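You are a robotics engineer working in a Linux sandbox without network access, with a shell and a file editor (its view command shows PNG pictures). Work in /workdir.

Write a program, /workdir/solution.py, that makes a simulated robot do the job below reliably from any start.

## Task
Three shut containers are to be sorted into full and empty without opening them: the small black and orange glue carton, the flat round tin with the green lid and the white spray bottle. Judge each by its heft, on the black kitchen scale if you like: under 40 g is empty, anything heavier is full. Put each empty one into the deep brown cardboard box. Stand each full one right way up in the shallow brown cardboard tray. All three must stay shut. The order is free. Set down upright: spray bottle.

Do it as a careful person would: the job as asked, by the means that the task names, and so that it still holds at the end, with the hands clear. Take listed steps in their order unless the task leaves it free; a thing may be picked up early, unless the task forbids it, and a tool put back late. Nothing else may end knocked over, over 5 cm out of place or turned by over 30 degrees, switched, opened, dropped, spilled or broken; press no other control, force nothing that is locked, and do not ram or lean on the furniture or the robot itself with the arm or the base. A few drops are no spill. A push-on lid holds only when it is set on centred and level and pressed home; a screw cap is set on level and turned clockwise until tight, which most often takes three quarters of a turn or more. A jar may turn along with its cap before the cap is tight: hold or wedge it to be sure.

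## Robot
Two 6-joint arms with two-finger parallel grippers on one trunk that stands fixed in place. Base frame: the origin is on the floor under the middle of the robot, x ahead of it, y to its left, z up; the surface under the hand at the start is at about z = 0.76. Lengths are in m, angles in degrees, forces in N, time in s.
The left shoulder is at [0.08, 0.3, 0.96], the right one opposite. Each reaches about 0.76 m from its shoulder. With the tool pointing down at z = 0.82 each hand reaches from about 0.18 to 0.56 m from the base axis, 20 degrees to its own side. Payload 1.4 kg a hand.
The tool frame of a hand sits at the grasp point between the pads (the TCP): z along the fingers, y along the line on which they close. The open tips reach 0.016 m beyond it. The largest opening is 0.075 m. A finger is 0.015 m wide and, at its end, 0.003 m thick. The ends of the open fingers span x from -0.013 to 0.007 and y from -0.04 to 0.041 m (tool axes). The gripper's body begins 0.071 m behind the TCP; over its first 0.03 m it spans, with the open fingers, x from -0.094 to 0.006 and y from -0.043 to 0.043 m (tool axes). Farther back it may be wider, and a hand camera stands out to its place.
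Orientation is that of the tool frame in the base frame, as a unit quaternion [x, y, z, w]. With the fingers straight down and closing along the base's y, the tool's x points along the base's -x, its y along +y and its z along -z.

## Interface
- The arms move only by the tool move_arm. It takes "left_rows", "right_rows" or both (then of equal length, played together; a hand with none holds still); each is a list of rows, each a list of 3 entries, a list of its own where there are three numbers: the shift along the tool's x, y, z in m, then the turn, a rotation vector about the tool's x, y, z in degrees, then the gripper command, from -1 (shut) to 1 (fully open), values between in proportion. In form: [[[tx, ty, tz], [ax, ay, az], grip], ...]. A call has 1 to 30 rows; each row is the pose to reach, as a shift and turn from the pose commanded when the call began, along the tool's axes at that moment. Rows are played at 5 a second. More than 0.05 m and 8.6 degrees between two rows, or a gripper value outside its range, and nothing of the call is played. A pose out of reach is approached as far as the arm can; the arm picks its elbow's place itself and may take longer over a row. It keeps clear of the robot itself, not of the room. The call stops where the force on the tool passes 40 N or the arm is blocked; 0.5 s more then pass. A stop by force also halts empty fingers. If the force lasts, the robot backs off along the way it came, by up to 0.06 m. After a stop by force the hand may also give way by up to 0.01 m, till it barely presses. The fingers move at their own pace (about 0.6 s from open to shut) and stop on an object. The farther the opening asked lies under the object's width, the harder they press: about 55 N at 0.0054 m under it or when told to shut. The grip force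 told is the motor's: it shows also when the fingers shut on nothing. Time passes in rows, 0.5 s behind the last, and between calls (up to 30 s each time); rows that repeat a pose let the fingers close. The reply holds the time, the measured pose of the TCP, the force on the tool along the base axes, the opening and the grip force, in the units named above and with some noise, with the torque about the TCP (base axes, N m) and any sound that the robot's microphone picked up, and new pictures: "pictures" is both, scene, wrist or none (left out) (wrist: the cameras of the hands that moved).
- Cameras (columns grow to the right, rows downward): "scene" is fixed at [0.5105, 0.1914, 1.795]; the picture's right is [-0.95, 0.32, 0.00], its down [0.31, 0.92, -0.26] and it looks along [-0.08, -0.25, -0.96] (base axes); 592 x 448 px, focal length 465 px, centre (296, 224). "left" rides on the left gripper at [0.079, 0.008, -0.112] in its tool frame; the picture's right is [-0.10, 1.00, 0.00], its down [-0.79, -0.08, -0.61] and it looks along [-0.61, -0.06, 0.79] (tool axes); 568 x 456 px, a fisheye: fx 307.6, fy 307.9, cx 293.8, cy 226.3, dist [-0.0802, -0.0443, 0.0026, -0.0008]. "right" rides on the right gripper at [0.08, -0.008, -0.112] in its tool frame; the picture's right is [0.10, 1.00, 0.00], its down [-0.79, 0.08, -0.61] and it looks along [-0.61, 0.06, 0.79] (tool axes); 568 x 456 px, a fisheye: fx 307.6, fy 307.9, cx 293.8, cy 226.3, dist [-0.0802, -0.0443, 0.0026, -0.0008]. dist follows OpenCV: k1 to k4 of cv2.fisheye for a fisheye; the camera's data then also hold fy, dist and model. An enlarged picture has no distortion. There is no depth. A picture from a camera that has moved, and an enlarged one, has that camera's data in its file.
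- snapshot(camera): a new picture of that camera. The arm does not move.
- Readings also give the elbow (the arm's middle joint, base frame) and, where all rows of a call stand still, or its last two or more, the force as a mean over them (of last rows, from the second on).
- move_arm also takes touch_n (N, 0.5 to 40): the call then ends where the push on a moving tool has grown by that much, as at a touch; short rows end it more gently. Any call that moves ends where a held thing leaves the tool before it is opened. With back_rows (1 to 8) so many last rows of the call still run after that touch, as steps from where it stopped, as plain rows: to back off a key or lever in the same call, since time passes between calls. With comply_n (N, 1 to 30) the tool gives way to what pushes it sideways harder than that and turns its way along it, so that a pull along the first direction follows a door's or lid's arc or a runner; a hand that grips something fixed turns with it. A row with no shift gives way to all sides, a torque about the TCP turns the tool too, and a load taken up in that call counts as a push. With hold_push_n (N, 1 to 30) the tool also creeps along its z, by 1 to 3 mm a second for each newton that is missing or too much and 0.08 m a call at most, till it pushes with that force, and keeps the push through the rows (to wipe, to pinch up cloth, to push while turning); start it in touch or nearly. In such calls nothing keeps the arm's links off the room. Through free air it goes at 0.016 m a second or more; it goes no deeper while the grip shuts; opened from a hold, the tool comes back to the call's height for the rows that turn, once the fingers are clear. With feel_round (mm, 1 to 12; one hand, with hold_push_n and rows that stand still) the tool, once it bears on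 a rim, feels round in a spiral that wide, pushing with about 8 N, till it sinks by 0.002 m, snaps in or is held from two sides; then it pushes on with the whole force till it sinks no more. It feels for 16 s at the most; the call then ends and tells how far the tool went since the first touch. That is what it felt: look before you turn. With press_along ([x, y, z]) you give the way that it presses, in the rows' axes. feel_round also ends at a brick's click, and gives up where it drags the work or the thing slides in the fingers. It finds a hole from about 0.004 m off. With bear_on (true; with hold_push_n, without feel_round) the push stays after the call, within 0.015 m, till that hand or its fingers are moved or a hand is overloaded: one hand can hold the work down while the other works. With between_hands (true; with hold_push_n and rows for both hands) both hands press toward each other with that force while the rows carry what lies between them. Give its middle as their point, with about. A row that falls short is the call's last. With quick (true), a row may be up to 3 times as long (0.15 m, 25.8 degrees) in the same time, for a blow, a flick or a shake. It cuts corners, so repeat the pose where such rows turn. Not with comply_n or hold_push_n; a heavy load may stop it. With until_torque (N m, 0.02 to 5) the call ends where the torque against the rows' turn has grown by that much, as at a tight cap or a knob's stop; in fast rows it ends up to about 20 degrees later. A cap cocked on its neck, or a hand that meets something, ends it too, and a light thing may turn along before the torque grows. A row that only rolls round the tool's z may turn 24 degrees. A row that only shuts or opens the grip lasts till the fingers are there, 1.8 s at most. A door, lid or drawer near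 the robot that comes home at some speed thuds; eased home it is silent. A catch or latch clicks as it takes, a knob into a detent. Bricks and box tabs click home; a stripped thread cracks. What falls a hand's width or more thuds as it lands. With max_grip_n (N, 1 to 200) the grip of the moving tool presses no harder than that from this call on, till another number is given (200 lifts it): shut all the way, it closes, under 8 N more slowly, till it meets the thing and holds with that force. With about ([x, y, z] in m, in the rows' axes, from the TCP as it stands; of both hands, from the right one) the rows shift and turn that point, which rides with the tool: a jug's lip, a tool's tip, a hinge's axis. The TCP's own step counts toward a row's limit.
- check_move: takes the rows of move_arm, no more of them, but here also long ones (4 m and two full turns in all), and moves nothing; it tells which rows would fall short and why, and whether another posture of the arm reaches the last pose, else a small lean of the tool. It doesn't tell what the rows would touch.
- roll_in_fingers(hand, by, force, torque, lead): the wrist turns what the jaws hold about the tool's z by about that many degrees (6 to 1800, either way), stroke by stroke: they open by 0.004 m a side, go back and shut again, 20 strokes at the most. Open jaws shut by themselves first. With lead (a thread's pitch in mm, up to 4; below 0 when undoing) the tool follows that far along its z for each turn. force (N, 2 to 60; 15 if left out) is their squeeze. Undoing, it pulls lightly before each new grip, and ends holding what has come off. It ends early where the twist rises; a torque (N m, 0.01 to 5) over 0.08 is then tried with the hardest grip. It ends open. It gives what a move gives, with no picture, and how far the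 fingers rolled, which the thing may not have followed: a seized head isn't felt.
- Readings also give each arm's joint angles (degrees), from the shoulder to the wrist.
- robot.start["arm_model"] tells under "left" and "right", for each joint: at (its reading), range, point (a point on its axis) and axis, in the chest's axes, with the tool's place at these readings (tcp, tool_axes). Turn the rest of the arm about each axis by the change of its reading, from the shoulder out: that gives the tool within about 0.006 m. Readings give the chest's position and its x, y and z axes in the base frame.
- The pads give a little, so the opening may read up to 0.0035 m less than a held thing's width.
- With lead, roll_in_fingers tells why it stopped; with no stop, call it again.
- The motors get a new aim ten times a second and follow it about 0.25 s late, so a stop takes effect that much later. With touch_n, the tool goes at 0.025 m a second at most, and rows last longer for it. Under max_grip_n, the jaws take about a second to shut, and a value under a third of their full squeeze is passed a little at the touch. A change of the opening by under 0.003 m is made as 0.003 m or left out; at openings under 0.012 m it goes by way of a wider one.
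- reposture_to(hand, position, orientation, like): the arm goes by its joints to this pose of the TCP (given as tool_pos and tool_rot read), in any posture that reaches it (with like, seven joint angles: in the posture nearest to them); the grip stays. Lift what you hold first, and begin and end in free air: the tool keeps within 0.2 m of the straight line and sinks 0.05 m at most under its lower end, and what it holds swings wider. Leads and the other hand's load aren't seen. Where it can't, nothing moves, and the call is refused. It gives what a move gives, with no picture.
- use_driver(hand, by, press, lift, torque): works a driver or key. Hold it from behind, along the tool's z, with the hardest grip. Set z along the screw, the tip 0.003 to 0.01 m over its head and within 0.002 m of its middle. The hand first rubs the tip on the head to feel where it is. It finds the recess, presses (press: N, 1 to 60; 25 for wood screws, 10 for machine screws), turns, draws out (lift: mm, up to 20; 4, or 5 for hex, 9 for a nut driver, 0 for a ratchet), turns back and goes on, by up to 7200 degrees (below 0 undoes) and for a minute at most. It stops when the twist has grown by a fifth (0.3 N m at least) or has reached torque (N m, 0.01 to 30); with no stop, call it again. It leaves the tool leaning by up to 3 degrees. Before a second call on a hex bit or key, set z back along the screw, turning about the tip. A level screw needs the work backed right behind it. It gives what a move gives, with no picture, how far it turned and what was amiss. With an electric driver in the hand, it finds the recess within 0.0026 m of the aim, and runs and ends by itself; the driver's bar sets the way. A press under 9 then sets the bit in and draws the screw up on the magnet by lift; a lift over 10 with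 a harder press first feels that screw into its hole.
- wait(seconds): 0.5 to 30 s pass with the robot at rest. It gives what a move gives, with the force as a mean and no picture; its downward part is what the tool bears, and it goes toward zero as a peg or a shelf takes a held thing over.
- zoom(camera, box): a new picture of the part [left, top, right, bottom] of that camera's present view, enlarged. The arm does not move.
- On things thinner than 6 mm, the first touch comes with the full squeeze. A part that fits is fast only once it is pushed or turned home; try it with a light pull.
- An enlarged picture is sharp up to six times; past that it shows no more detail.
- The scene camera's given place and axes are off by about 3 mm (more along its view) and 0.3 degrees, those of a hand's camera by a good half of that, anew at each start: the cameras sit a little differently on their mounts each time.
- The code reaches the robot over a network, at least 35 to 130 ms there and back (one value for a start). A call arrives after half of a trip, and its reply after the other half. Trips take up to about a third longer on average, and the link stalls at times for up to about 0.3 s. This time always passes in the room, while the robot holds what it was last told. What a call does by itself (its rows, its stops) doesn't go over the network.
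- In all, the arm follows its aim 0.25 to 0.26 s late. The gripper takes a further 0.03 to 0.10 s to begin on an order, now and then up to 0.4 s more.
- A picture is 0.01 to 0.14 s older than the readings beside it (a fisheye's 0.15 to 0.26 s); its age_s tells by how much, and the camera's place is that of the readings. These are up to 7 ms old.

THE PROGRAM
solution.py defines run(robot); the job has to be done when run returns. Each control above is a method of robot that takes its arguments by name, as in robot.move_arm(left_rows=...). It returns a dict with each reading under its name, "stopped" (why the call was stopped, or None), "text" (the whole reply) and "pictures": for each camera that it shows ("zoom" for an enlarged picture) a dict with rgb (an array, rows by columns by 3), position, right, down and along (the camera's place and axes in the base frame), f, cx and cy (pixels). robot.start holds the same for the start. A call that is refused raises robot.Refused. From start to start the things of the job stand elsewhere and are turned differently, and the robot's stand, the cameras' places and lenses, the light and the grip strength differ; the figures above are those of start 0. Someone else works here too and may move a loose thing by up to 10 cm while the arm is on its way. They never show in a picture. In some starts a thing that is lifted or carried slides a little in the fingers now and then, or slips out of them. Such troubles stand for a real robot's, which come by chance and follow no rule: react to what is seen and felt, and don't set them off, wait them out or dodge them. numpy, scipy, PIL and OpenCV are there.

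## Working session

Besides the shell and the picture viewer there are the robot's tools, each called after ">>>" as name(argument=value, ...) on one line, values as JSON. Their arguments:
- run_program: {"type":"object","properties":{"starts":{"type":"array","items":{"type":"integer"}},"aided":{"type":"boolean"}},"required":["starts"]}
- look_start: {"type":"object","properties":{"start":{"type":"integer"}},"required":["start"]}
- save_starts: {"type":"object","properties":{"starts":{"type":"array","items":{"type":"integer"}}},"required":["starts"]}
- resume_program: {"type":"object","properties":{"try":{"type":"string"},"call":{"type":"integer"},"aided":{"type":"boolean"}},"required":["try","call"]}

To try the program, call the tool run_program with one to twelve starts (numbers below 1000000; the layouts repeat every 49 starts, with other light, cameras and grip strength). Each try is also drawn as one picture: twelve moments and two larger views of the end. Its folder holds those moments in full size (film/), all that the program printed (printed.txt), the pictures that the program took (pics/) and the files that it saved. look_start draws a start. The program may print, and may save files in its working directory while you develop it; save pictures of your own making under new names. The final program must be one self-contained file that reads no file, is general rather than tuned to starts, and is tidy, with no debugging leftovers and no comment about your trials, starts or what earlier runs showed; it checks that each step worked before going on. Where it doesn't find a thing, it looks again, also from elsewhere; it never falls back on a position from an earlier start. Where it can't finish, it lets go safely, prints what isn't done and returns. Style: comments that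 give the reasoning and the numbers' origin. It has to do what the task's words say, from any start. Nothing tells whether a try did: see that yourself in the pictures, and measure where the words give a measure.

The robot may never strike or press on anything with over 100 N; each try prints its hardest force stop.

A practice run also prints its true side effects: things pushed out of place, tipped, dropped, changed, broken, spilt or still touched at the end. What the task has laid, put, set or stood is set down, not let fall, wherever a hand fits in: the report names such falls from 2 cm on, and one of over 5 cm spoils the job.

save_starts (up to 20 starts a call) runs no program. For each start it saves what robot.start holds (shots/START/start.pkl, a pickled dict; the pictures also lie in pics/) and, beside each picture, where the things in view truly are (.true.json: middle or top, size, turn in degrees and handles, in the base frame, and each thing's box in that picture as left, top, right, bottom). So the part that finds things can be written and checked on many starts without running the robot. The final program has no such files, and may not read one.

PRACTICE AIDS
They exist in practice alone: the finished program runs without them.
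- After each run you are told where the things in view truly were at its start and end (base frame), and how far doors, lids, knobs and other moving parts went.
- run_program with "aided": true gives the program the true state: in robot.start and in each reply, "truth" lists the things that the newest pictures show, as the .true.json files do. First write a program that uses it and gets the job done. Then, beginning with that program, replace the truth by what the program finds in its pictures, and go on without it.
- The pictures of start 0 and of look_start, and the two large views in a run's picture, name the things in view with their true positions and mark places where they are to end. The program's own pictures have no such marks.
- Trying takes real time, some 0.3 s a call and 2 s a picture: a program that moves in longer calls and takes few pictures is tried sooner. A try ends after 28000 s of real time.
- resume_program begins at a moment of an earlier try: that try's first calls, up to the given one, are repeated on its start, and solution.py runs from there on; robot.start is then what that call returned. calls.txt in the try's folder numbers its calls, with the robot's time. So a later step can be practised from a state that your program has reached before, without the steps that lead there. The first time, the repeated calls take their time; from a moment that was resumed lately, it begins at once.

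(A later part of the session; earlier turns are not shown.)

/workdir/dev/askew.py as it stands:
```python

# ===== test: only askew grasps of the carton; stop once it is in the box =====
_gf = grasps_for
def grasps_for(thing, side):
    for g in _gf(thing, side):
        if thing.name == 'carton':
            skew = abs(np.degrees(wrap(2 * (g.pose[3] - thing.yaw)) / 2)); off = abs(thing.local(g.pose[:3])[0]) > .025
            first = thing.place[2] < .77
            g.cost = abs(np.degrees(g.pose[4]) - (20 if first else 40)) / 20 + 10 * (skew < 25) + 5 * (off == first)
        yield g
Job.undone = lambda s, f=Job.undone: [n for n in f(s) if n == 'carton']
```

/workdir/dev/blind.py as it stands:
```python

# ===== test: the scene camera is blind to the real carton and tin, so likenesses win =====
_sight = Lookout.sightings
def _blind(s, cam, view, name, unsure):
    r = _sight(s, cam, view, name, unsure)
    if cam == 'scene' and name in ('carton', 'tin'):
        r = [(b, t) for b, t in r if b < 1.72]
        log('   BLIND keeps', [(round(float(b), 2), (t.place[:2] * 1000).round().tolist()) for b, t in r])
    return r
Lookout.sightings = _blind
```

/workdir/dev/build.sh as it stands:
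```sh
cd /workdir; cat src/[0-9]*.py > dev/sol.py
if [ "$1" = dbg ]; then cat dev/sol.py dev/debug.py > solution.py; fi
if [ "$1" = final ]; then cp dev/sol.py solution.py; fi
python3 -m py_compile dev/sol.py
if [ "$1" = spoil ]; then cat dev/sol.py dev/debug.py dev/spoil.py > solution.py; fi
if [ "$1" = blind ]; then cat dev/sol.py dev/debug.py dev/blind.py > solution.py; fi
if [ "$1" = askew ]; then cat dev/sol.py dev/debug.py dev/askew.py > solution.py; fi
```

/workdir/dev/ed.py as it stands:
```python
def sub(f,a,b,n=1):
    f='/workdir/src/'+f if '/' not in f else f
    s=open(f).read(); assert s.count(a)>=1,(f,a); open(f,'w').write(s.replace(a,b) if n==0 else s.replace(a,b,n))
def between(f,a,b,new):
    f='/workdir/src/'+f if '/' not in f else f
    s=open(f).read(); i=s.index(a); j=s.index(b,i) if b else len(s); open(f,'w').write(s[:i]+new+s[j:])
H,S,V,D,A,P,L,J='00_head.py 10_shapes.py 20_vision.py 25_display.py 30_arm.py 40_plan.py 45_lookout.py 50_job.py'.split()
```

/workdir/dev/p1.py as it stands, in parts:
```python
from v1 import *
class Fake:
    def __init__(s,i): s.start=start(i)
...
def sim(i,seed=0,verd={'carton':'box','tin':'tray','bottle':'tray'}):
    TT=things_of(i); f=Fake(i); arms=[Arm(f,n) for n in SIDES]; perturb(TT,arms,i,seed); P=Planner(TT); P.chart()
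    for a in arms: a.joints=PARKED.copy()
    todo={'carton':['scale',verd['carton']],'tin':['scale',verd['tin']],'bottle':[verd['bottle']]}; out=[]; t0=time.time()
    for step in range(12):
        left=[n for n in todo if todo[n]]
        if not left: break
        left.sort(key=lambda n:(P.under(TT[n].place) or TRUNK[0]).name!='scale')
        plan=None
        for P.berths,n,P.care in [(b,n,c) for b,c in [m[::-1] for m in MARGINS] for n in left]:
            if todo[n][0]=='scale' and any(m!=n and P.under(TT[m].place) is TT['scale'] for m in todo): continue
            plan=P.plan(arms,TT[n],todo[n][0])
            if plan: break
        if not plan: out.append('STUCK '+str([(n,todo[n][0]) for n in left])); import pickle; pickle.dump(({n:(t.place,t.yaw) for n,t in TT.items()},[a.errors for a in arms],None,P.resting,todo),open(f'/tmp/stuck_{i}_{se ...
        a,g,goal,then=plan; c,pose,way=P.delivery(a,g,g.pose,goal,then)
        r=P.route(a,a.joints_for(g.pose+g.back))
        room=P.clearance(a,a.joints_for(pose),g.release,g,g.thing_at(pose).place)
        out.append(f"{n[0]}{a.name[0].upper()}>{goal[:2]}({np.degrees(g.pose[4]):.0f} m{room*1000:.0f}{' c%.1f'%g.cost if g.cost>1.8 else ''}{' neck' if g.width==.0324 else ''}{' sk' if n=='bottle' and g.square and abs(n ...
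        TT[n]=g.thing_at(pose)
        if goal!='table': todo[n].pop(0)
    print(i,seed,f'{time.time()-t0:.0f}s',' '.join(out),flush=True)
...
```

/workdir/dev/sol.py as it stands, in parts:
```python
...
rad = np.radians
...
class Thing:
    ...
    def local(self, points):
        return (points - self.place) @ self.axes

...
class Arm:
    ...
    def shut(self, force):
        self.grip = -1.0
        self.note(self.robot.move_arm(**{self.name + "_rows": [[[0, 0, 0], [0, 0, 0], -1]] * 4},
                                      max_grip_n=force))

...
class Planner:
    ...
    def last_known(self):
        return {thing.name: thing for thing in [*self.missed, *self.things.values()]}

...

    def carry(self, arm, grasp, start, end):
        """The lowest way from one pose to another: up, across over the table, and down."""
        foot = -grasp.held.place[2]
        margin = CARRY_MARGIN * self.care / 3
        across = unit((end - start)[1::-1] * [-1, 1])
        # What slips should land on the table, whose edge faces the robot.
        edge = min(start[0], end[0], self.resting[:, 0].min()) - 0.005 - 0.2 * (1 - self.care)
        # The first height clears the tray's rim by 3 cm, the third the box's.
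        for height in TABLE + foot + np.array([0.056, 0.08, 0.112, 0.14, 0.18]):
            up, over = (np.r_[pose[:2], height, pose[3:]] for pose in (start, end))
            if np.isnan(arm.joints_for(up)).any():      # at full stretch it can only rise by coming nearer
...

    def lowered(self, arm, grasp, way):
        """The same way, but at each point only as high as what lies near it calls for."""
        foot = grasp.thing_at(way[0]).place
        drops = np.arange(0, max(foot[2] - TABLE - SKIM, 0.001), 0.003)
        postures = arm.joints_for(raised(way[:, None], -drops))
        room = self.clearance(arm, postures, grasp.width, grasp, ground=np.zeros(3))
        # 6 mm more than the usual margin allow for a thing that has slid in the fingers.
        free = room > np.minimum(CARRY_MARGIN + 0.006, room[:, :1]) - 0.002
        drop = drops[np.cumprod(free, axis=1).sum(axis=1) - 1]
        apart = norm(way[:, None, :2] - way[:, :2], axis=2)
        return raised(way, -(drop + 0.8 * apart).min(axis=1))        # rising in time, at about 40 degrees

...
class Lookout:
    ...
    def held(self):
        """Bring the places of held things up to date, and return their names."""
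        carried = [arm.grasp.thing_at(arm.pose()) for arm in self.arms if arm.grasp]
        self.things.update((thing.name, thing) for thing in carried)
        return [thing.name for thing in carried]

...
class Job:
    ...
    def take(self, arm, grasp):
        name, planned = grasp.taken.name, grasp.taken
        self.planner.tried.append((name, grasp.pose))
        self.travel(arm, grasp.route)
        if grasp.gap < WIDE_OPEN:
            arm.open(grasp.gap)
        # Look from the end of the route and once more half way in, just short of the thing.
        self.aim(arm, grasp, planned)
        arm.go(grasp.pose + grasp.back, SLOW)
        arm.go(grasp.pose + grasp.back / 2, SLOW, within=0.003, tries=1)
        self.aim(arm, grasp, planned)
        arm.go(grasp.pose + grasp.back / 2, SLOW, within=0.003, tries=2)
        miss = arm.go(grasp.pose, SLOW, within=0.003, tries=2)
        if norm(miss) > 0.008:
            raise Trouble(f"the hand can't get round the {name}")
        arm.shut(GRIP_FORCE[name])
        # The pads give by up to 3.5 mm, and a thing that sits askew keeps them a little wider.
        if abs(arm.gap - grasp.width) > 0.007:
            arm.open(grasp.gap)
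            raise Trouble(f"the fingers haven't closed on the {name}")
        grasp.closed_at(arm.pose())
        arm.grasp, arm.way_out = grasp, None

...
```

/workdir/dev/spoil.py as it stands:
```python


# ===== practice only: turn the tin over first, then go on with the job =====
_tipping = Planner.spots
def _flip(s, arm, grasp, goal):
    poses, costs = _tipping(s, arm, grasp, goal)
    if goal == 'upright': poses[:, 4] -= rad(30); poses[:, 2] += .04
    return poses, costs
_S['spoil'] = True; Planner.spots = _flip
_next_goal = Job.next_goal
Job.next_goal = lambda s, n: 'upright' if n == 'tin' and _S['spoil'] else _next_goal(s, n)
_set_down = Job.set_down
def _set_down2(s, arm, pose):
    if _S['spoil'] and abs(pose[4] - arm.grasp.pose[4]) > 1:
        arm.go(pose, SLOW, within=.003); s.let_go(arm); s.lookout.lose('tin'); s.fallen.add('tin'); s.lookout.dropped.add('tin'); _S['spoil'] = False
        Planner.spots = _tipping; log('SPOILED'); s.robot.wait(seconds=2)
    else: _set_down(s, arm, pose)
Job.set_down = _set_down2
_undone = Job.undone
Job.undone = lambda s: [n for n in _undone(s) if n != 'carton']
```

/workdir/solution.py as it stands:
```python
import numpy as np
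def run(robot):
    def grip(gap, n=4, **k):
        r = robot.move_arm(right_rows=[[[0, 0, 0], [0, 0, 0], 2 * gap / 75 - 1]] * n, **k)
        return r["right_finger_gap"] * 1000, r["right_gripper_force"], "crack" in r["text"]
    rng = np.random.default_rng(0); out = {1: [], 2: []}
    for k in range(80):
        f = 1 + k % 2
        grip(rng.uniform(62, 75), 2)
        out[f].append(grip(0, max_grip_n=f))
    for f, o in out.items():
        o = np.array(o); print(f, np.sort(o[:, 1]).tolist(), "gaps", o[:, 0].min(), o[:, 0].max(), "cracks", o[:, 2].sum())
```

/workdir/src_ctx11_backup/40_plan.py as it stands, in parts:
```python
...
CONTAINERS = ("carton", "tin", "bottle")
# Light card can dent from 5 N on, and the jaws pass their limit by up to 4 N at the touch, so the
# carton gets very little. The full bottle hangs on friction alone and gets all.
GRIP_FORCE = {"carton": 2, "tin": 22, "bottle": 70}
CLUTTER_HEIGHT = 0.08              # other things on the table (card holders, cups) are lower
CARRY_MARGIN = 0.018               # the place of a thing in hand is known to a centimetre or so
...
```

```bash
cd /workdir/dev; export OMP_NUM_THREADS=1 OPENBLAS_NUM_THREADS=1; python3 - <<'E'
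from ed import *
sub(P,'''    def carry(self, arm, grasp, start, end):
        """The lowest way from one pose to another: up, across over the table, and down."""
''','''    def carry(self, arm, grasp, start, end, allowed=None):
        """The lowest way from one pose to another: up, across over the table, and down.

        `allowed` can turn a way down by its poses and joints.
        """
''')
sub(P,'''                    continue
                need = np.minimum(*(ends[k]''','''                    continue
                if allowed and not allowed(way, joints):
                    continue
                need = np.minimum(*(ends[k]''')
sub(P,'''    def lowered(self, arm, grasp, way):''','''    def round_the_box(self, arm, grasp, start, end):
        """A way that keeps the held thing from over the deep box, where the open hand hardly fits; or None."""
        box = self.last_known()["box"]
        shunned = box.shape.corners.max(axis=0)[:2] + grasp.held.shape.radius

        def allowed(way, joints):       # with the elbow well bent, what slips is still within reach
            return (np.all(np.any(abs(box.local(way[:, :3])[:, :2]) > shunned, axis=1))
                    and joints[:, 2].min() >= min(rad(45), *joints[[0, -1], 2]))
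        return self.carry(arm, grasp, start, end, allowed)

    def lowered(self, arm, grasp, way):''')
E
sh build.sh; sed -e 's/^        r=P.route(a,a.joints_for(g.pose+g.back))/        r=1\n        if n=="tin":\n            t1=time.time(); w2=P.round_the_box(a,g,g.pose,pose); b=TT["box"]; ov=lambda w:int(np.all(abs(b.local(w[:,:3])[:,:2])<[.1175,.0625],axis=1).sum()*12); R.append((i,goal,ov(way),None if w2 is None else (round(w2[:,0].min(),2),round(w2[:,0].max(),2),round(w2[0,2]-.78,2),round(np.degrees(a.joints_for(w2)[:,2].min()))),round(time.time()-t1,1)))/' -e 's/^    print(i,seed,.*/    print([r for r in R if r[0]==i and r[2]], "STUCK" in str(out), flush=True)/' -e 's/^class Fake/R=[]\nclass Fake/' p1.py > p11.py; (python3 p11.py "range(0,25)" > /tmp/a.txt &  python3 p11.py "range(25,49)" > /tmp/b.txt; wait); cat /tmp/a.txt /tmp/b.txt | sed 's/np.float64//g; s/[()]//g; s/, / /g'
```

```text
[0 'scale' 228 None 0.0 0 'table' 228 None 0.0] False
[1 'scale' 96 None 0.0 1 'table' 132 None 0.0] False
[2 'scale' 192 None 0.0 2 'tray' 168 None 0.0] False
[3 'scale' 60 0.47 0.59 0.11 57 0.0 3 'tray' 240 None 0.0] False
[4 'scale' 48 0.39 0.52 0.11 75 0.0] False
[5 'scale' 132 None 0.0 5 'table' 132 None 0.0] False
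[6 'scale' 132 None 0.0 6 'tray' 132 None 0.0] False
[7 'scale' 120 0.47 0.64 0.11 73 0.0 7 'table' 156 None 0.0] False
[8 'tray' 204 None 0.0] False
[9 'scale' 132 None 0.0 9 'table' 120 None 0.0] False
[10 'scale' 120 None 0.0 10 'table' 132 None 0.0] False
[11 'scale' 120 None 0.0 11 'table' 132 None 0.0] False
[12 'scale' 120 None 0.0 12 'tray' 132 None 0.0] False
[13 'scale' 180 None 0.0 13 'table' 216 None 0.0] False
[14 'scale' 108 None 0.0 14 'table' 132 None 0.0] False
[15 'scale' 120 0.42 0.55 0.11 38 0.0 15 'table' 132 None 0.0] False
[16 'table' 240 0.42 0.58 0.11 60 0.0] False
[17 'scale' 204 None 0.0 17 'table' 240 None 0.0] False
[18 'scale' 132 None 0.0 18 'table' 132 None 0.0] False
[19 'scale' 120 None 0.0 19 'tray' 192 None 0.0] False
[20 'scale' 132 None 0.0 20 'table' 132 None 0.0] False
[] False
[22 'scale' 132 None 0.0 22 'table' 120 None 0.0] False
[23 'scale' 132 0.47 0.64 0.11 70 0.0 23 'tray' 132 None 0.0] False
[24 'scale' 132 None 0.0 24 'table' 132 None 0.0] False
[25 'scale' 132 None 0.0 25 'tray' 132 None 0.0] False
[26 'scale' 156 None 0.0 26 'table' 132 None 0.0] False
[27 'scale' 132 None 0.0 27 'tray' 132 None 0.0] False
[28 'scale' 132 0.47 0.59 0.11 56 0.0 28 'tray' 132 None 0.0] False
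[29 'scale' 156 None 0.0 29 'table' 120 None 0.0] False
[30 'scale' 144 None 0.0 30 'tray' 180 None 0.0] False
[31 'table' 180 None 0.0] False
[32 'scale' 120 None 0.0 32 'table' 132 None 0.0] False
[33 'scale' 108 None 0.0 33 'table' 180 None 0.0] False
[34 'scale' 228 None 0.0] False
[35 'table' 240 None 0.0] False
[36 'scale' 144 None 0.0 36 'tray' 180 None 0.0] False
[37 'scale' 144 None 0.0 37 'tray' 132 None 0.0] False
[38 'scale' 120 None 0.0 38 'tray' 132 0.35 0.49 0.11 31 0.0] False
[39 'scale' 120 None 0.0 39 'tray' 144 None 0.0] False
[40 'scale' 132 None 0.0 40 'tray' 132 None 0.0] False
[41 'tray' 96 None 0.0] False
[42 'scale' 144 0.47 0.7 0.11 46 0.0 42 'table' 156 None 0.0] False
[43 'scale' 240 None 0.0 43 'tray' 240 None 0.0] False
[44 'scale' 132 None 0.0 44 'tray' 120 None 0.0] False
[45 'scale' 132 None 0.0 45 'tray' 132 None 0.0] False
[46 'scale' 144 None 0.0 46 'table' 132 None 0.0] False
[47 'scale' 132 None 0.0 47 'table' 120 None 0.0] False
[48 'scale' 132 None 0.0 48 'tray' 132 None 0.0] False
```

```bash
cd /workdir; cp src_ctx11_backup/40_plan.py src/40_plan.py; cd dev; python3 - <<'E'
from ed import *
sub(P,'''# Light card can dent from 5 N on, and the jaws pass their limit by up to 4 N at the touch, so the
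# carton gets very little. The full bottle hangs on friction alone and gets all.
GRIP_FORCE = {"carton": 2, "tin": 22, "bottle": 70}
''','''# Light card can dent from 5 N on, and the jaws pass their limit by up to 5 N at the touch, so the
# carton gets the least there is. The full bottle hangs on friction alone and gets all.
GRIP_FORCE = {"carton": 1, "tin": 22, "bottle": 70}
FIRMER_GRIP = 5                    # the least for what has slipped out before: it holds 250 g and more
''')
sub(J,'''        arm.shut(GRIP_FORCE[name])
''','''        arm.shut(max(GRIP_FORCE[name], FIRMER_GRIP * (name in self.lookout.dropped)))
''')
E
cd ..; diff -r src src_ctx11_backup; sh dev/build.sh askew
```

```text
diff -r src/40_plan.py src_ctx11_backup/40_plan.py
7,10c7,9
< # Light card can dent from 5 N on, and the jaws pass their limit by up to 5 N at the touch, so the
< # carton gets the least there is. The full bottle hangs on friction alone and gets all.
< GRIP_FORCE = {"carton": 1, "tin": 22, "bottle": 70}
< FIRMER_GRIP = 5                    # the least for what has slipped out before: it holds 250 g and more
---
> # Light card can dent from 5 N on, and the jaws pass their limit by up to 4 N at the touch, so the
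> # carton gets very little. The full bottle hangs on friction alone and gets all.
> GRIP_FORCE = {"carton": 2, "tin": 22, "bottle": 70}
diff -r src/50_job.py src_ctx11_backup/50_job.py
180c180
<         arm.shut(max(GRIP_FORCE[name], FIRMER_GRIP * (name in self.lookout.dropped)))
---
>         arm.shut(GRIP_FORCE[name])
```

>>> run_program(starts=[163,148,121,14,35,3])

```text
start 163: the program ran to its end; ended at 294 s after 128 calls; force stops 0; side effects: glue box broken; picture: runs/056_start163/film.png
truly, at the start (base frame, m): glue box middle [0.447, 0.0, 0.773], turned -180.0 degrees; packing box middle [0.39, -0.212, 0.802], turned -84.0 degrees; needle tin middle [0.55, -0.05, 0.768], turned 90.0 degrees; carton lid top [0.465, 0.34, 0.764], turned -64.0 degrees; spray bottle middle [0.445, 0.127, 0.895], turned 45.0 degrees; box lid middle [0.465, 0.34, 0.772], turned -64.0 degrees; kitchen scale middle [0.48, -0.47, 0.769], turned -90.0 degrees; spray bottle trigger middle [0.419, 0.101, 0.985], turned to -0.0 degrees (shut 0.0, open 20.0); kitchen scale tare button middle [0.394, -0.525, 0.779], slid to -0.0 (shut 0.0, open 0.002); mixing cup middle [0.65, 0.3, 0.781], turned 90.0 degrees; slotted base middle [0.67, -0.31, 0.763], turned 94.0 degrees; tin lid middle [0.55, -0.05, 0.774], turned 90.0 degrees; glue box flap middle [0.497, 0.0, 0.777], turned to 90.0 degrees (shut 90.0, open 0.0); glue cap middle [0.72, 0.356, 0.771], turned -144.0 degrees; napkin holder middle [0.715, 0.175, 0.797], turned 88.0 degrees; engraved panel middle [0.708, -0.473, 0.761], turned 96.0 degrees
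truly, at the end (base frame, m): glue box middle [0.384, -0.179, 0.777], turned -83.0 degrees; packing box middle [0.39, -0.212, 0.802], turned -84.0 degrees; needle tin middle [0.55, -0.05, 0.768], turned 90.0 degrees; carton lid top [0.465, 0.34, 0.764], turned -64.0 degrees; spray bottle middle [0.445, 0.127, 0.895], turned 45.0 degrees
truly, parts that move: spray bottle trigger turns from 0 (shut) to 20 (open) degrees: -0 at the start, -0 to -0 on the way, -0 at the end; kitchen scale tare button slides from 0 (shut) to 2 (open) mm: -0 at the start, -0 to -0 on the way, -0 at the end; glue box flap turns from 90 (shut) to 0 (open) degrees: 90 at the start, 90 to 90 on the way, 90 at the end
calls 128 time 293.9 cpu 63

start 148: the program ran to its end; ended at 212 s after 97 calls; force stops 0; side effects: none; picture: runs/056_start148/film.png
truly, at the start (base frame, m): glue box middle [0.428, 0.083, 0.773], turned -32.0 degrees; packing box middle [0.427, -0.226, 0.802], turned 27.0 degrees; needle tin middle [0.55, -0.05, 0.768], turned 90.0 degrees; carton lid top [0.465, 0.319, 0.764], turned 137.0 degrees; spray bottle middle [0.614, 0.062, 0.895], turned -87.0 degrees; box lid middle [0.465, 0.319, 0.772], turned 137.0 degrees; glue box flap middle [0.385, 0.109, 0.777], turned to 90.0 degrees (shut 90.0, open 0.0); kitchen scale middle [0.48, -0.47, 0.769], turned -90.0 degrees; kitchen scale tare button middle [0.394, -0.525, 0.779], slid to -0.0 (shut 0.0, open 0.002); mixing cup middle [0.65, 0.3, 0.781], turned 90.0 degrees; slotted base middle [0.67, -0.31, 0.763], turned 94.0 degrees; spray bottle trigger middle [0.612, 0.099, 0.985], turned to -0.0 degrees (shut 0.0, open 20.0); tin lid middle [0.55, -0.05, 0.774], turned 90.0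 degrees; glue cap middle [0.72, 0.356, 0.771], turned -144.0 degrees; napkin holder middle [0.715, 0.175, 0.797], turned 88.0 degrees; engraved panel middle [0.708, -0.473, 0.761], turned 96.0 degrees
truly, at the end (base frame, m): glue box middle [0.44, -0.217, 0.777], turned 28.0 degrees; packing box middle [0.428, -0.226, 0.802], turned 27.0 degrees; needle tin middle [0.55, -0.05, 0.768], turned 90.0 degrees; carton lid top [0.465, 0.319, 0.764], turned 137.0 degrees; spray bottle middle [0.614, 0.062, 0.895], turned -87.0 degrees
truly, parts that move: glue box flap turns from 90 (shut) to 0 (open) degrees: 90 at the start, 90 to 90 on the way, 90 at the end; kitchen scale tare button slides from 0 (shut) to 2 (open) mm: -0 at the start, -0 to -0 on the way, -0 at the end; spray bottle trigger turns from 0 (shut) to 20 (open) degrees: -0 at the start, -0 to -0 on the way, -0 at the end
calls 97 time 211.1 cpu 53

start 121: the program ran to its end; ended at 273 s after 130 calls; force stops 0; side effects: none; picture: runs/056_start121/film.png
truly, at the start (base frame, m): glue box middle [0.414, -0.053, 0.773], turned -16.0 degrees; packing box middle [0.453, -0.265, 0.802], turned 4.0 degrees; needle tin middle [0.55, -0.05, 0.768], turned 90.0 degrees; carton lid top [0.434, 0.234, 0.764], turned 94.0 degrees; spray bottle middle [0.573, 0.05, 0.895], turned 180.0 degrees; box lid middle [0.434, 0.234, 0.772], turned 94.0 degrees; kitchen scale middle [0.48, -0.47, 0.769], turned -90.0 degrees; kitchen scale tare button middle [0.394, -0.525, 0.779], slid to -0.0 (shut 0.0, open 0.002); mixing cup middle [0.65, 0.3, 0.781], turned 90.0 degrees; glue box flap middle [0.366, -0.039, 0.777], turned to 90.0 degrees (shut 90.0, open 0.0); slotted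 base middle [0.67, -0.31, 0.763], turned 94.0 degrees; tin lid middle [0.55, -0.05, 0.774], turned 90.0 degrees; spray bottle trigger middle [0.609, 0.05, 0.985], turned to -0.0 degrees (shut 0.0, open 20.0); glue cap middle [0.72, 0.356, 0.771], turned -144.0 degrees; napkin holder middle [0.715, 0.175, 0.797], turned 88.0 degrees; engraved panel middle [0.708, -0.473, 0.761], turned 96.0 degrees
truly, at the end (base frame, m): glue box middle [0.416, -0.268, 0.777], turned 4.0 degrees; packing box middle [0.455, -0.265, 0.802], turned 4.0 degrees; needle tin middle [0.55, -0.05, 0.768], turned 90.0 degrees; carton lid top [0.434, 0.234, 0.764], turned 94.0 degrees; spray bottle middle [0.573, 0.05, 0.895], turned 180.0 degrees
truly, parts that move: kitchen scale tare button slides from 0 (shut) to 2 (open) mm: -0 at the start, -0 to -0 on the way, -0 at the end; glue box flap turns from 90 (shut) to 0 (open) degrees: 90 at the start, 90 to 90 on the way, 90 at the end; spray bottle trigger turns from 0 (shut) to 20 (open) degrees: -0 at the start, -0 to -0 on the way, -0 at the end
calls 130 time 273.4 cpu 70

start 14: the program ran to its end; ended at 201 s after 91 calls; force stops 0; side effects: none; picture: runs/056_start14/film.png
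truly, at the start (base frame, m): glue box middle [0.547, 0.035, 0.773], turned 98.0 degrees; packing box middle [0.515, -0.255, 0.802], turned -166.0 degrees; carton lid top [0.555, 0.324, 0.764], turned -33.0 degrees; spray bottle middle [0.679, 0.091, 0.895], turned -149.0 degrees; kitchen scale tare button middle [0.494, -0.525, 0.779], slid to -0.0 (shut 0.0, open 0.002); kitchen scale middle [0.58, -0.47, 0.769], turned -90.0 degrees; glue box flap middle [0.555, -0.015, 0.777], turned to 90.0 degrees (shut 90.0, open 0.0); tin lid middle [0.65, -0.05, 0.774], turned 90.0 degrees; slotted base middle [0.77, -0.31, 0.763], turned 94.0 degrees
truly, at the end (base frame, m): glue box middle [0.539, -0.249, 0.777], turned 14.0 degrees; packing box middle [0.516, -0.255, 0.802], turned -166.0 degrees; needle tin middle [0.65, -0.05, 0.768], turned 90.0 degrees; carton lid top [0.555, 0.324, 0.764], turned -33.0 degrees; spray bottle middle [0.679, 0.091, 0.895], turned -149.0 degrees
truly, parts that move: kitchen scale tare button slides from 0 (shut) to 2 (open) mm: -0 at the start, -0 to -0 on the way, -0 at the end; glue box flap turns from 90 (shut) to 0 (open) degrees: 90 at the start, 90 to 90 on the way, 90 at the end; spray bottle trigger turns from 0 (shut) to 20 (open) degrees: -0 at the start, -0 to -0 on the way, -0 at the end
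calls 91 time 200.9 cpu 54

start 35: the program ran to its end; ended at 257 s after 120 calls; force stops 0; side effects: none; picture: runs/056_start35/film.png
truly, at the start (base frame, m): glue box middle [0.356, -0.018, 0.773], turned 69.0 degrees; packing box middle [0.384, -0.244, 0.802], turned -88.0 degrees; needle tin middle [0.55, -0.1, 0.768], turned 90.0 degrees; carton lid top [0.457, 0.247, 0.764], turned 63.0 degrees; spray bottle middle [0.513, 0.024, 0.895], turned 45.0 degrees; box lid middle [0.457, 0.247, 0.772], turned 63.0 degrees; kitchen scale middle [0.48, -0.52, 0.769], turned -90.0 degrees; glue box flap middle [0.338, -0.066, 0.777], turned to 90.0 degrees (shut 90.0, open 0.0); tin lid middle [0.55, -0.1, 0.774], turned 90.0 degrees; mixing cup middle [0.65, 0.25, 0.781], turned 90.0 degrees; kitchen scale tare button middle [0.394, -0.575, 0.779], slid to -0.0 (shut 0.0, open 0.002); slotted base middle [0.67, -0.36, 0.763], turned 94.0 degrees; spray bottle trigger middle [0.487, -0.001, 0.985], turned to -0.0 degrees (shut 0.0, open 20.0); napkin holder middle [0.715, -0.125, 0.797], turned 93.0 degrees; napkin holder middle [0.715, 0.125, 0.797], turned 88.0 degrees; glue tube middle [0.757, 0.325, 0.766], turned -144.0 degrees
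truly, at the end (base frame, m): glue box middle [0.383, -0.219, 0.777], turned 91.0 degrees; packing box middle [0.384, -0.242, 0.802], turned -88.0 degrees; carton lid top [0.457, 0.247, 0.764], turned 63.0 degrees; spray bottle middle [0.513, 0.024, 0.895], turned 45.0 degrees
truly, parts that move: glue box flap turns from 90 (shut) to 0 (open) degrees: 90 at the start, 90 to 90 on the way, 90 at the end; kitchen scale tare button slides from 0 (shut) to 2 (open) mm: -0 at the start, -0 to -0 on the way, -0 at the end; spray bottle trigger turns from 0 (shut) to 20 (open) degrees: -0 at the start, -0 to -0 on the way, -0 at the end
calls 120 time 256.4 cpu 59

start 3: the program ran to its end; ended at 219 s after 99 calls; force stops 0; side effects: none; picture: runs/056_start3/film.png
truly, at the start (base frame, m): glue box middle [0.434, -0.01, 0.773], turned -3.0 degrees; packing box middle [0.437, -0.289, 0.802], turned 93.0 degrees; needle tin middle [0.55, -0.1, 0.768], turned 90.0 degrees; carton lid top [0.406, 0.199, 0.764], turned 57.0 degrees; spray bottle middle [0.638, 0.005, 0.895], turned 92.0 degrees; box lid middle [0.406, 0.199, 0.772], turned 57.0 degrees; kitchen scale middle [0.48, -0.52, 0.769], turned -90.0 degrees; tin lid middle [0.55, -0.1, 0.774], turned 90.0 degrees; mixing cup middle [0.65, 0.25, 0.781], turned 90.0 degrees; kitchen scale tare button middle [0.394, -0.575, 0.779], slid to -0.0 (shut 0.0, open 0.002); slotted base middle [0.67, -0.36, 0.763], turned 94.0 degrees; glue box flap middle [0.384, -0.008, 0.777], turned to 90.0 degrees (shut 90.0, open 0.0); glue cap middle [0.72, 0.306, 0.771], turned -144.0 degrees; napkin holder middle [0.715, 0.125, 0.797], turned 88.0 degrees; napkin holder middle [0.715,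 -0.125, 0.797], turned 93.0 degrees; spray bottle trigger middle [0.639, -0.032, 0.985], turned to -0.0 degrees (shut 0.0, open 20.0)
truly, at the end (base frame, m): glue box middle [0.434, -0.274, 0.777], turned 93.0 degrees; packing box middle [0.437, -0.289, 0.802], turned 93.0 degrees; needle tin middle [0.55, -0.1, 0.768], turned 90.0 degrees; carton lid top [0.406, 0.199, 0.764], turned 57.0 degrees; spray bottle middle [0.638, 0.005, 0.895], turned 92.0 degrees
truly, parts that move: kitchen scale tare button slides from 0 (shut) to 2 (open) mm: -0 at the start, -0 to -0 on the way, -0 at the end; glue box flap turns from 90 (shut) to 0 (open) degrees: 90 at the start, 90 to 90 on the way, 90 at the end; spray bottle trigger turns from 0 (shut) to 20 (open) degrees: -0 at the start, -0 to -0 on the way, -0 at the end
calls 99 time 219.0 cpu 55
```

```bash
cd /workdir; for f in runs/056_*/log.txt; do echo == $f; grep "shut\|force\|PRINT Try\|SOUND\|TAKE" $f | cut -c1-130; done
```

```text
== runs/056_start121/log.txt
[ 42  82.4 c 31] TAKE right carton [418.1 -52.2 786.4 -45.8  20. ] gap 0.075 cost 0.0 care 1 bottle skew -30
[ 51 107.1 c 36]    force 0.0 3.9
[ 51 107.1 c 36]    shut gap 33.9 [413.6 -52.6 782.9 -45.2  19.9]
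[ 73 142.3 c 43] TAKE right carton [ 451.8 -453.8  803.8    1.8   40. ] gap 0.075 cost 0.0 care 1 bottle skew 30
[ 81 164.5 c 48]    force 0.0 2.6
[ 81 164.5 c 48]    shut gap 39.1 [ 451.3 -450.8  800.3    2.1   39.8]
[ 93 187.4 c 54] PRINT Trying again: the carton isn't where it seemed to be.
[105 214.2 c 60] TAKE right carton [ 497.1 -261.7  790.4    5.9   20. ] gap 0.052 cost 11.7 care 0.2 - skew 0
[115 240.5 c 65]    force 0.1 5.3
[115 240.5 c 65]    shut gap 32.8 [ 497.7 -260.8  789.9    7.6   20. ]
== runs/056_start14/log.txt
[ 36  78.5 c 30] TAKE right carton [549.3  28.2 785.8  68.   40. ] gap 0.075 cost 1.2 care 1 bottle skew -30
[ 46 105.9 c 35]    force 0.1 3.6
[ 46 105.9 c 35]    shut gap 31.8 [546.4  27.5 783.6  67.4  40.1]
[ 67 144.2 c 42] TAKE right carton [ 555.  -484.6  803.8   29.4   40. ] gap 0.075 cost 0.0 care 1 bottle skew 30
[ 75 166.9 c 47]    force 0.0 4.3
[ 75 166.9 c 47]    shut gap 31.5 [ 553.4 -485.2  800.4   30.5   40. ]
== runs/056_start148/log.txt
[ 36  85.9 c 34] TAKE right carton [430.8  77.4 786.4  -1.7  20. ] gap 0.075 cost 0.0 care 1 bottle skew 30
[ 45 112.2 c 38]    force 0.0 4.2
[ 45 112.2 c 38]    shut gap 33.6 [431.5  77.5 781.7  -2.   20. ]
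[ 67 151.1 c 45] TAKE right carton [ 494.5 -504.2  803.8 -106.2   40. ] gap 0.075 cost 0.0 care 1 bottle skew -30
[ 76 172.8 c 48]    force 0.0 5.2
[ 76 172.8 c 48]    shut gap 33.4 [ 492.3 -508.   800.2 -106.1   40. ]
== runs/056_start163/log.txt
[ 37  89.1 c 28] TAKE right carton [438.8   2.1 786.  -29.9  10. ] gap 0.075 cost 1.1 care 1 bottle skew 150
[ 46 115.6 c 33]    force 0.1 2.9
[ 46 115.6 c 33]    shut gap 31.4 [436.8   1.9 782.7 -29.9  10. ]
[ 67 154.8 c 40] TAKE right carton [ 473.1 -510.2  803.8  -59.7   40. ] gap 0.075 cost 0.0 care 1 bottle skew -150
[ 75 176.1 c 43]    force 0.1 4.2
[ 75 176.1 c 43] SOUND heard: crack
[ 75 176.1 c 43]    shut gap 30.9 [ 472.6 -511.   801.3  -60.5   40. ]
[ 78 180.8 c 43] PRINT Trying again: the carton has slipped out.
[ 87 198.1 c 47] PRINT Trying again: the carton isn't where it seemed to be.
[ 94 214.3 c 52] PRINT Trying again: the carton isn't where it seemed to be.
[103 235.1 c 56] TAKE right carton [ 466.7 -513.7  803.8  -30.6   40. ] gap 0.075 cost 0.0 care 1 bottle skew -150
[111 255.3 c 59]    force 0.2 6.2
[111 255.3 c 59]    shut gap 30.7 [ 466.6 -512.8  802.9  -30.9   39.9]
== runs/056_start3/log.txt
[ 43  93.8 c 34] TAKE right carton [439.8  -9.3 786.4 -32.9  20. ] gap 0.075 cost 0.0 care 1 bottle skew -30
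[ 53 121.9 c 39]    force 0.1 4.4
[ 53 121.9 c 39]    shut gap 33.1 [435.4  -9.4 783.2 -33.1  20.1]
[ 74 160.0 c 46] TAKE right carton [ 529.3 -545.4  803.8   -0.5   40. ] gap 0.075 cost 0.0 care 1 bottle skew 30
[ 82 181.4 c 50]    force 0.0 4.0
[ 82 181.4 c 50]    shut gap 33.4 [ 532.  -543.3  802.3   -0.5   40. ]
== runs/056_start35/log.txt
[ 37  84.2 c 32] TAKE right carton [355.2 -17.3 786.4  38.7  20. ] gap 0.075 cost 0.0 care 1 bottle skew -30
[ 46 113.5 c 36]    force 0.0 4.1
[ 46 113.5 c 36]    shut gap 33.6 [354.9 -17.1 784.3  38.5  20. ]
[ 69 149.4 c 44] TAKE right carton [ 450.8 -501.   803.8    0.6   40. ] gap 0.075 cost 0.0 care 1 bottle skew 30
[ 77 170.5 c 48]    force 0.0 3.4
[ 77 170.5 c 48]    shut gap 38.4 [ 450.6 -503.   800.1    0.6   39.7]
[ 89 194.3 c 51] PRINT Trying again: the carton isn't where it seemed to be.
[ 96 206.2 c 54] TAKE right carton [ 387.9 -193.1  792.5  -92.6  -20. ] gap 0.052 cost 13.8 care 0.5 bottle skew -180
[105 230.7 c 57]    force 0.1 4.1
[105 230.7 c 57]    shut gap 33.6 [ 384.7 -193.9  788.6  -92.8  -20. ]
```

```bash
cd /workdir/dev; python3 - <<'E'
from ed import *
sub(P,"# the least for what has slipped out before: it holds 250 g and more","# the least for what has slipped out before, as it may well be full")
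E
cd ..; sh dev/build.sh final; cmp dev/sol.py solution.py && echo same; awk 'length>117' solution.py | wc -l; md5sum solution.py; cp solution.py dev/final_057.py; rm -rf src_ctx11_backup; cp -r src src_ctx11_backup
```

```text
same
0
7c8a3b06b7b7d1436c65ab730a559e57  solution.py
```

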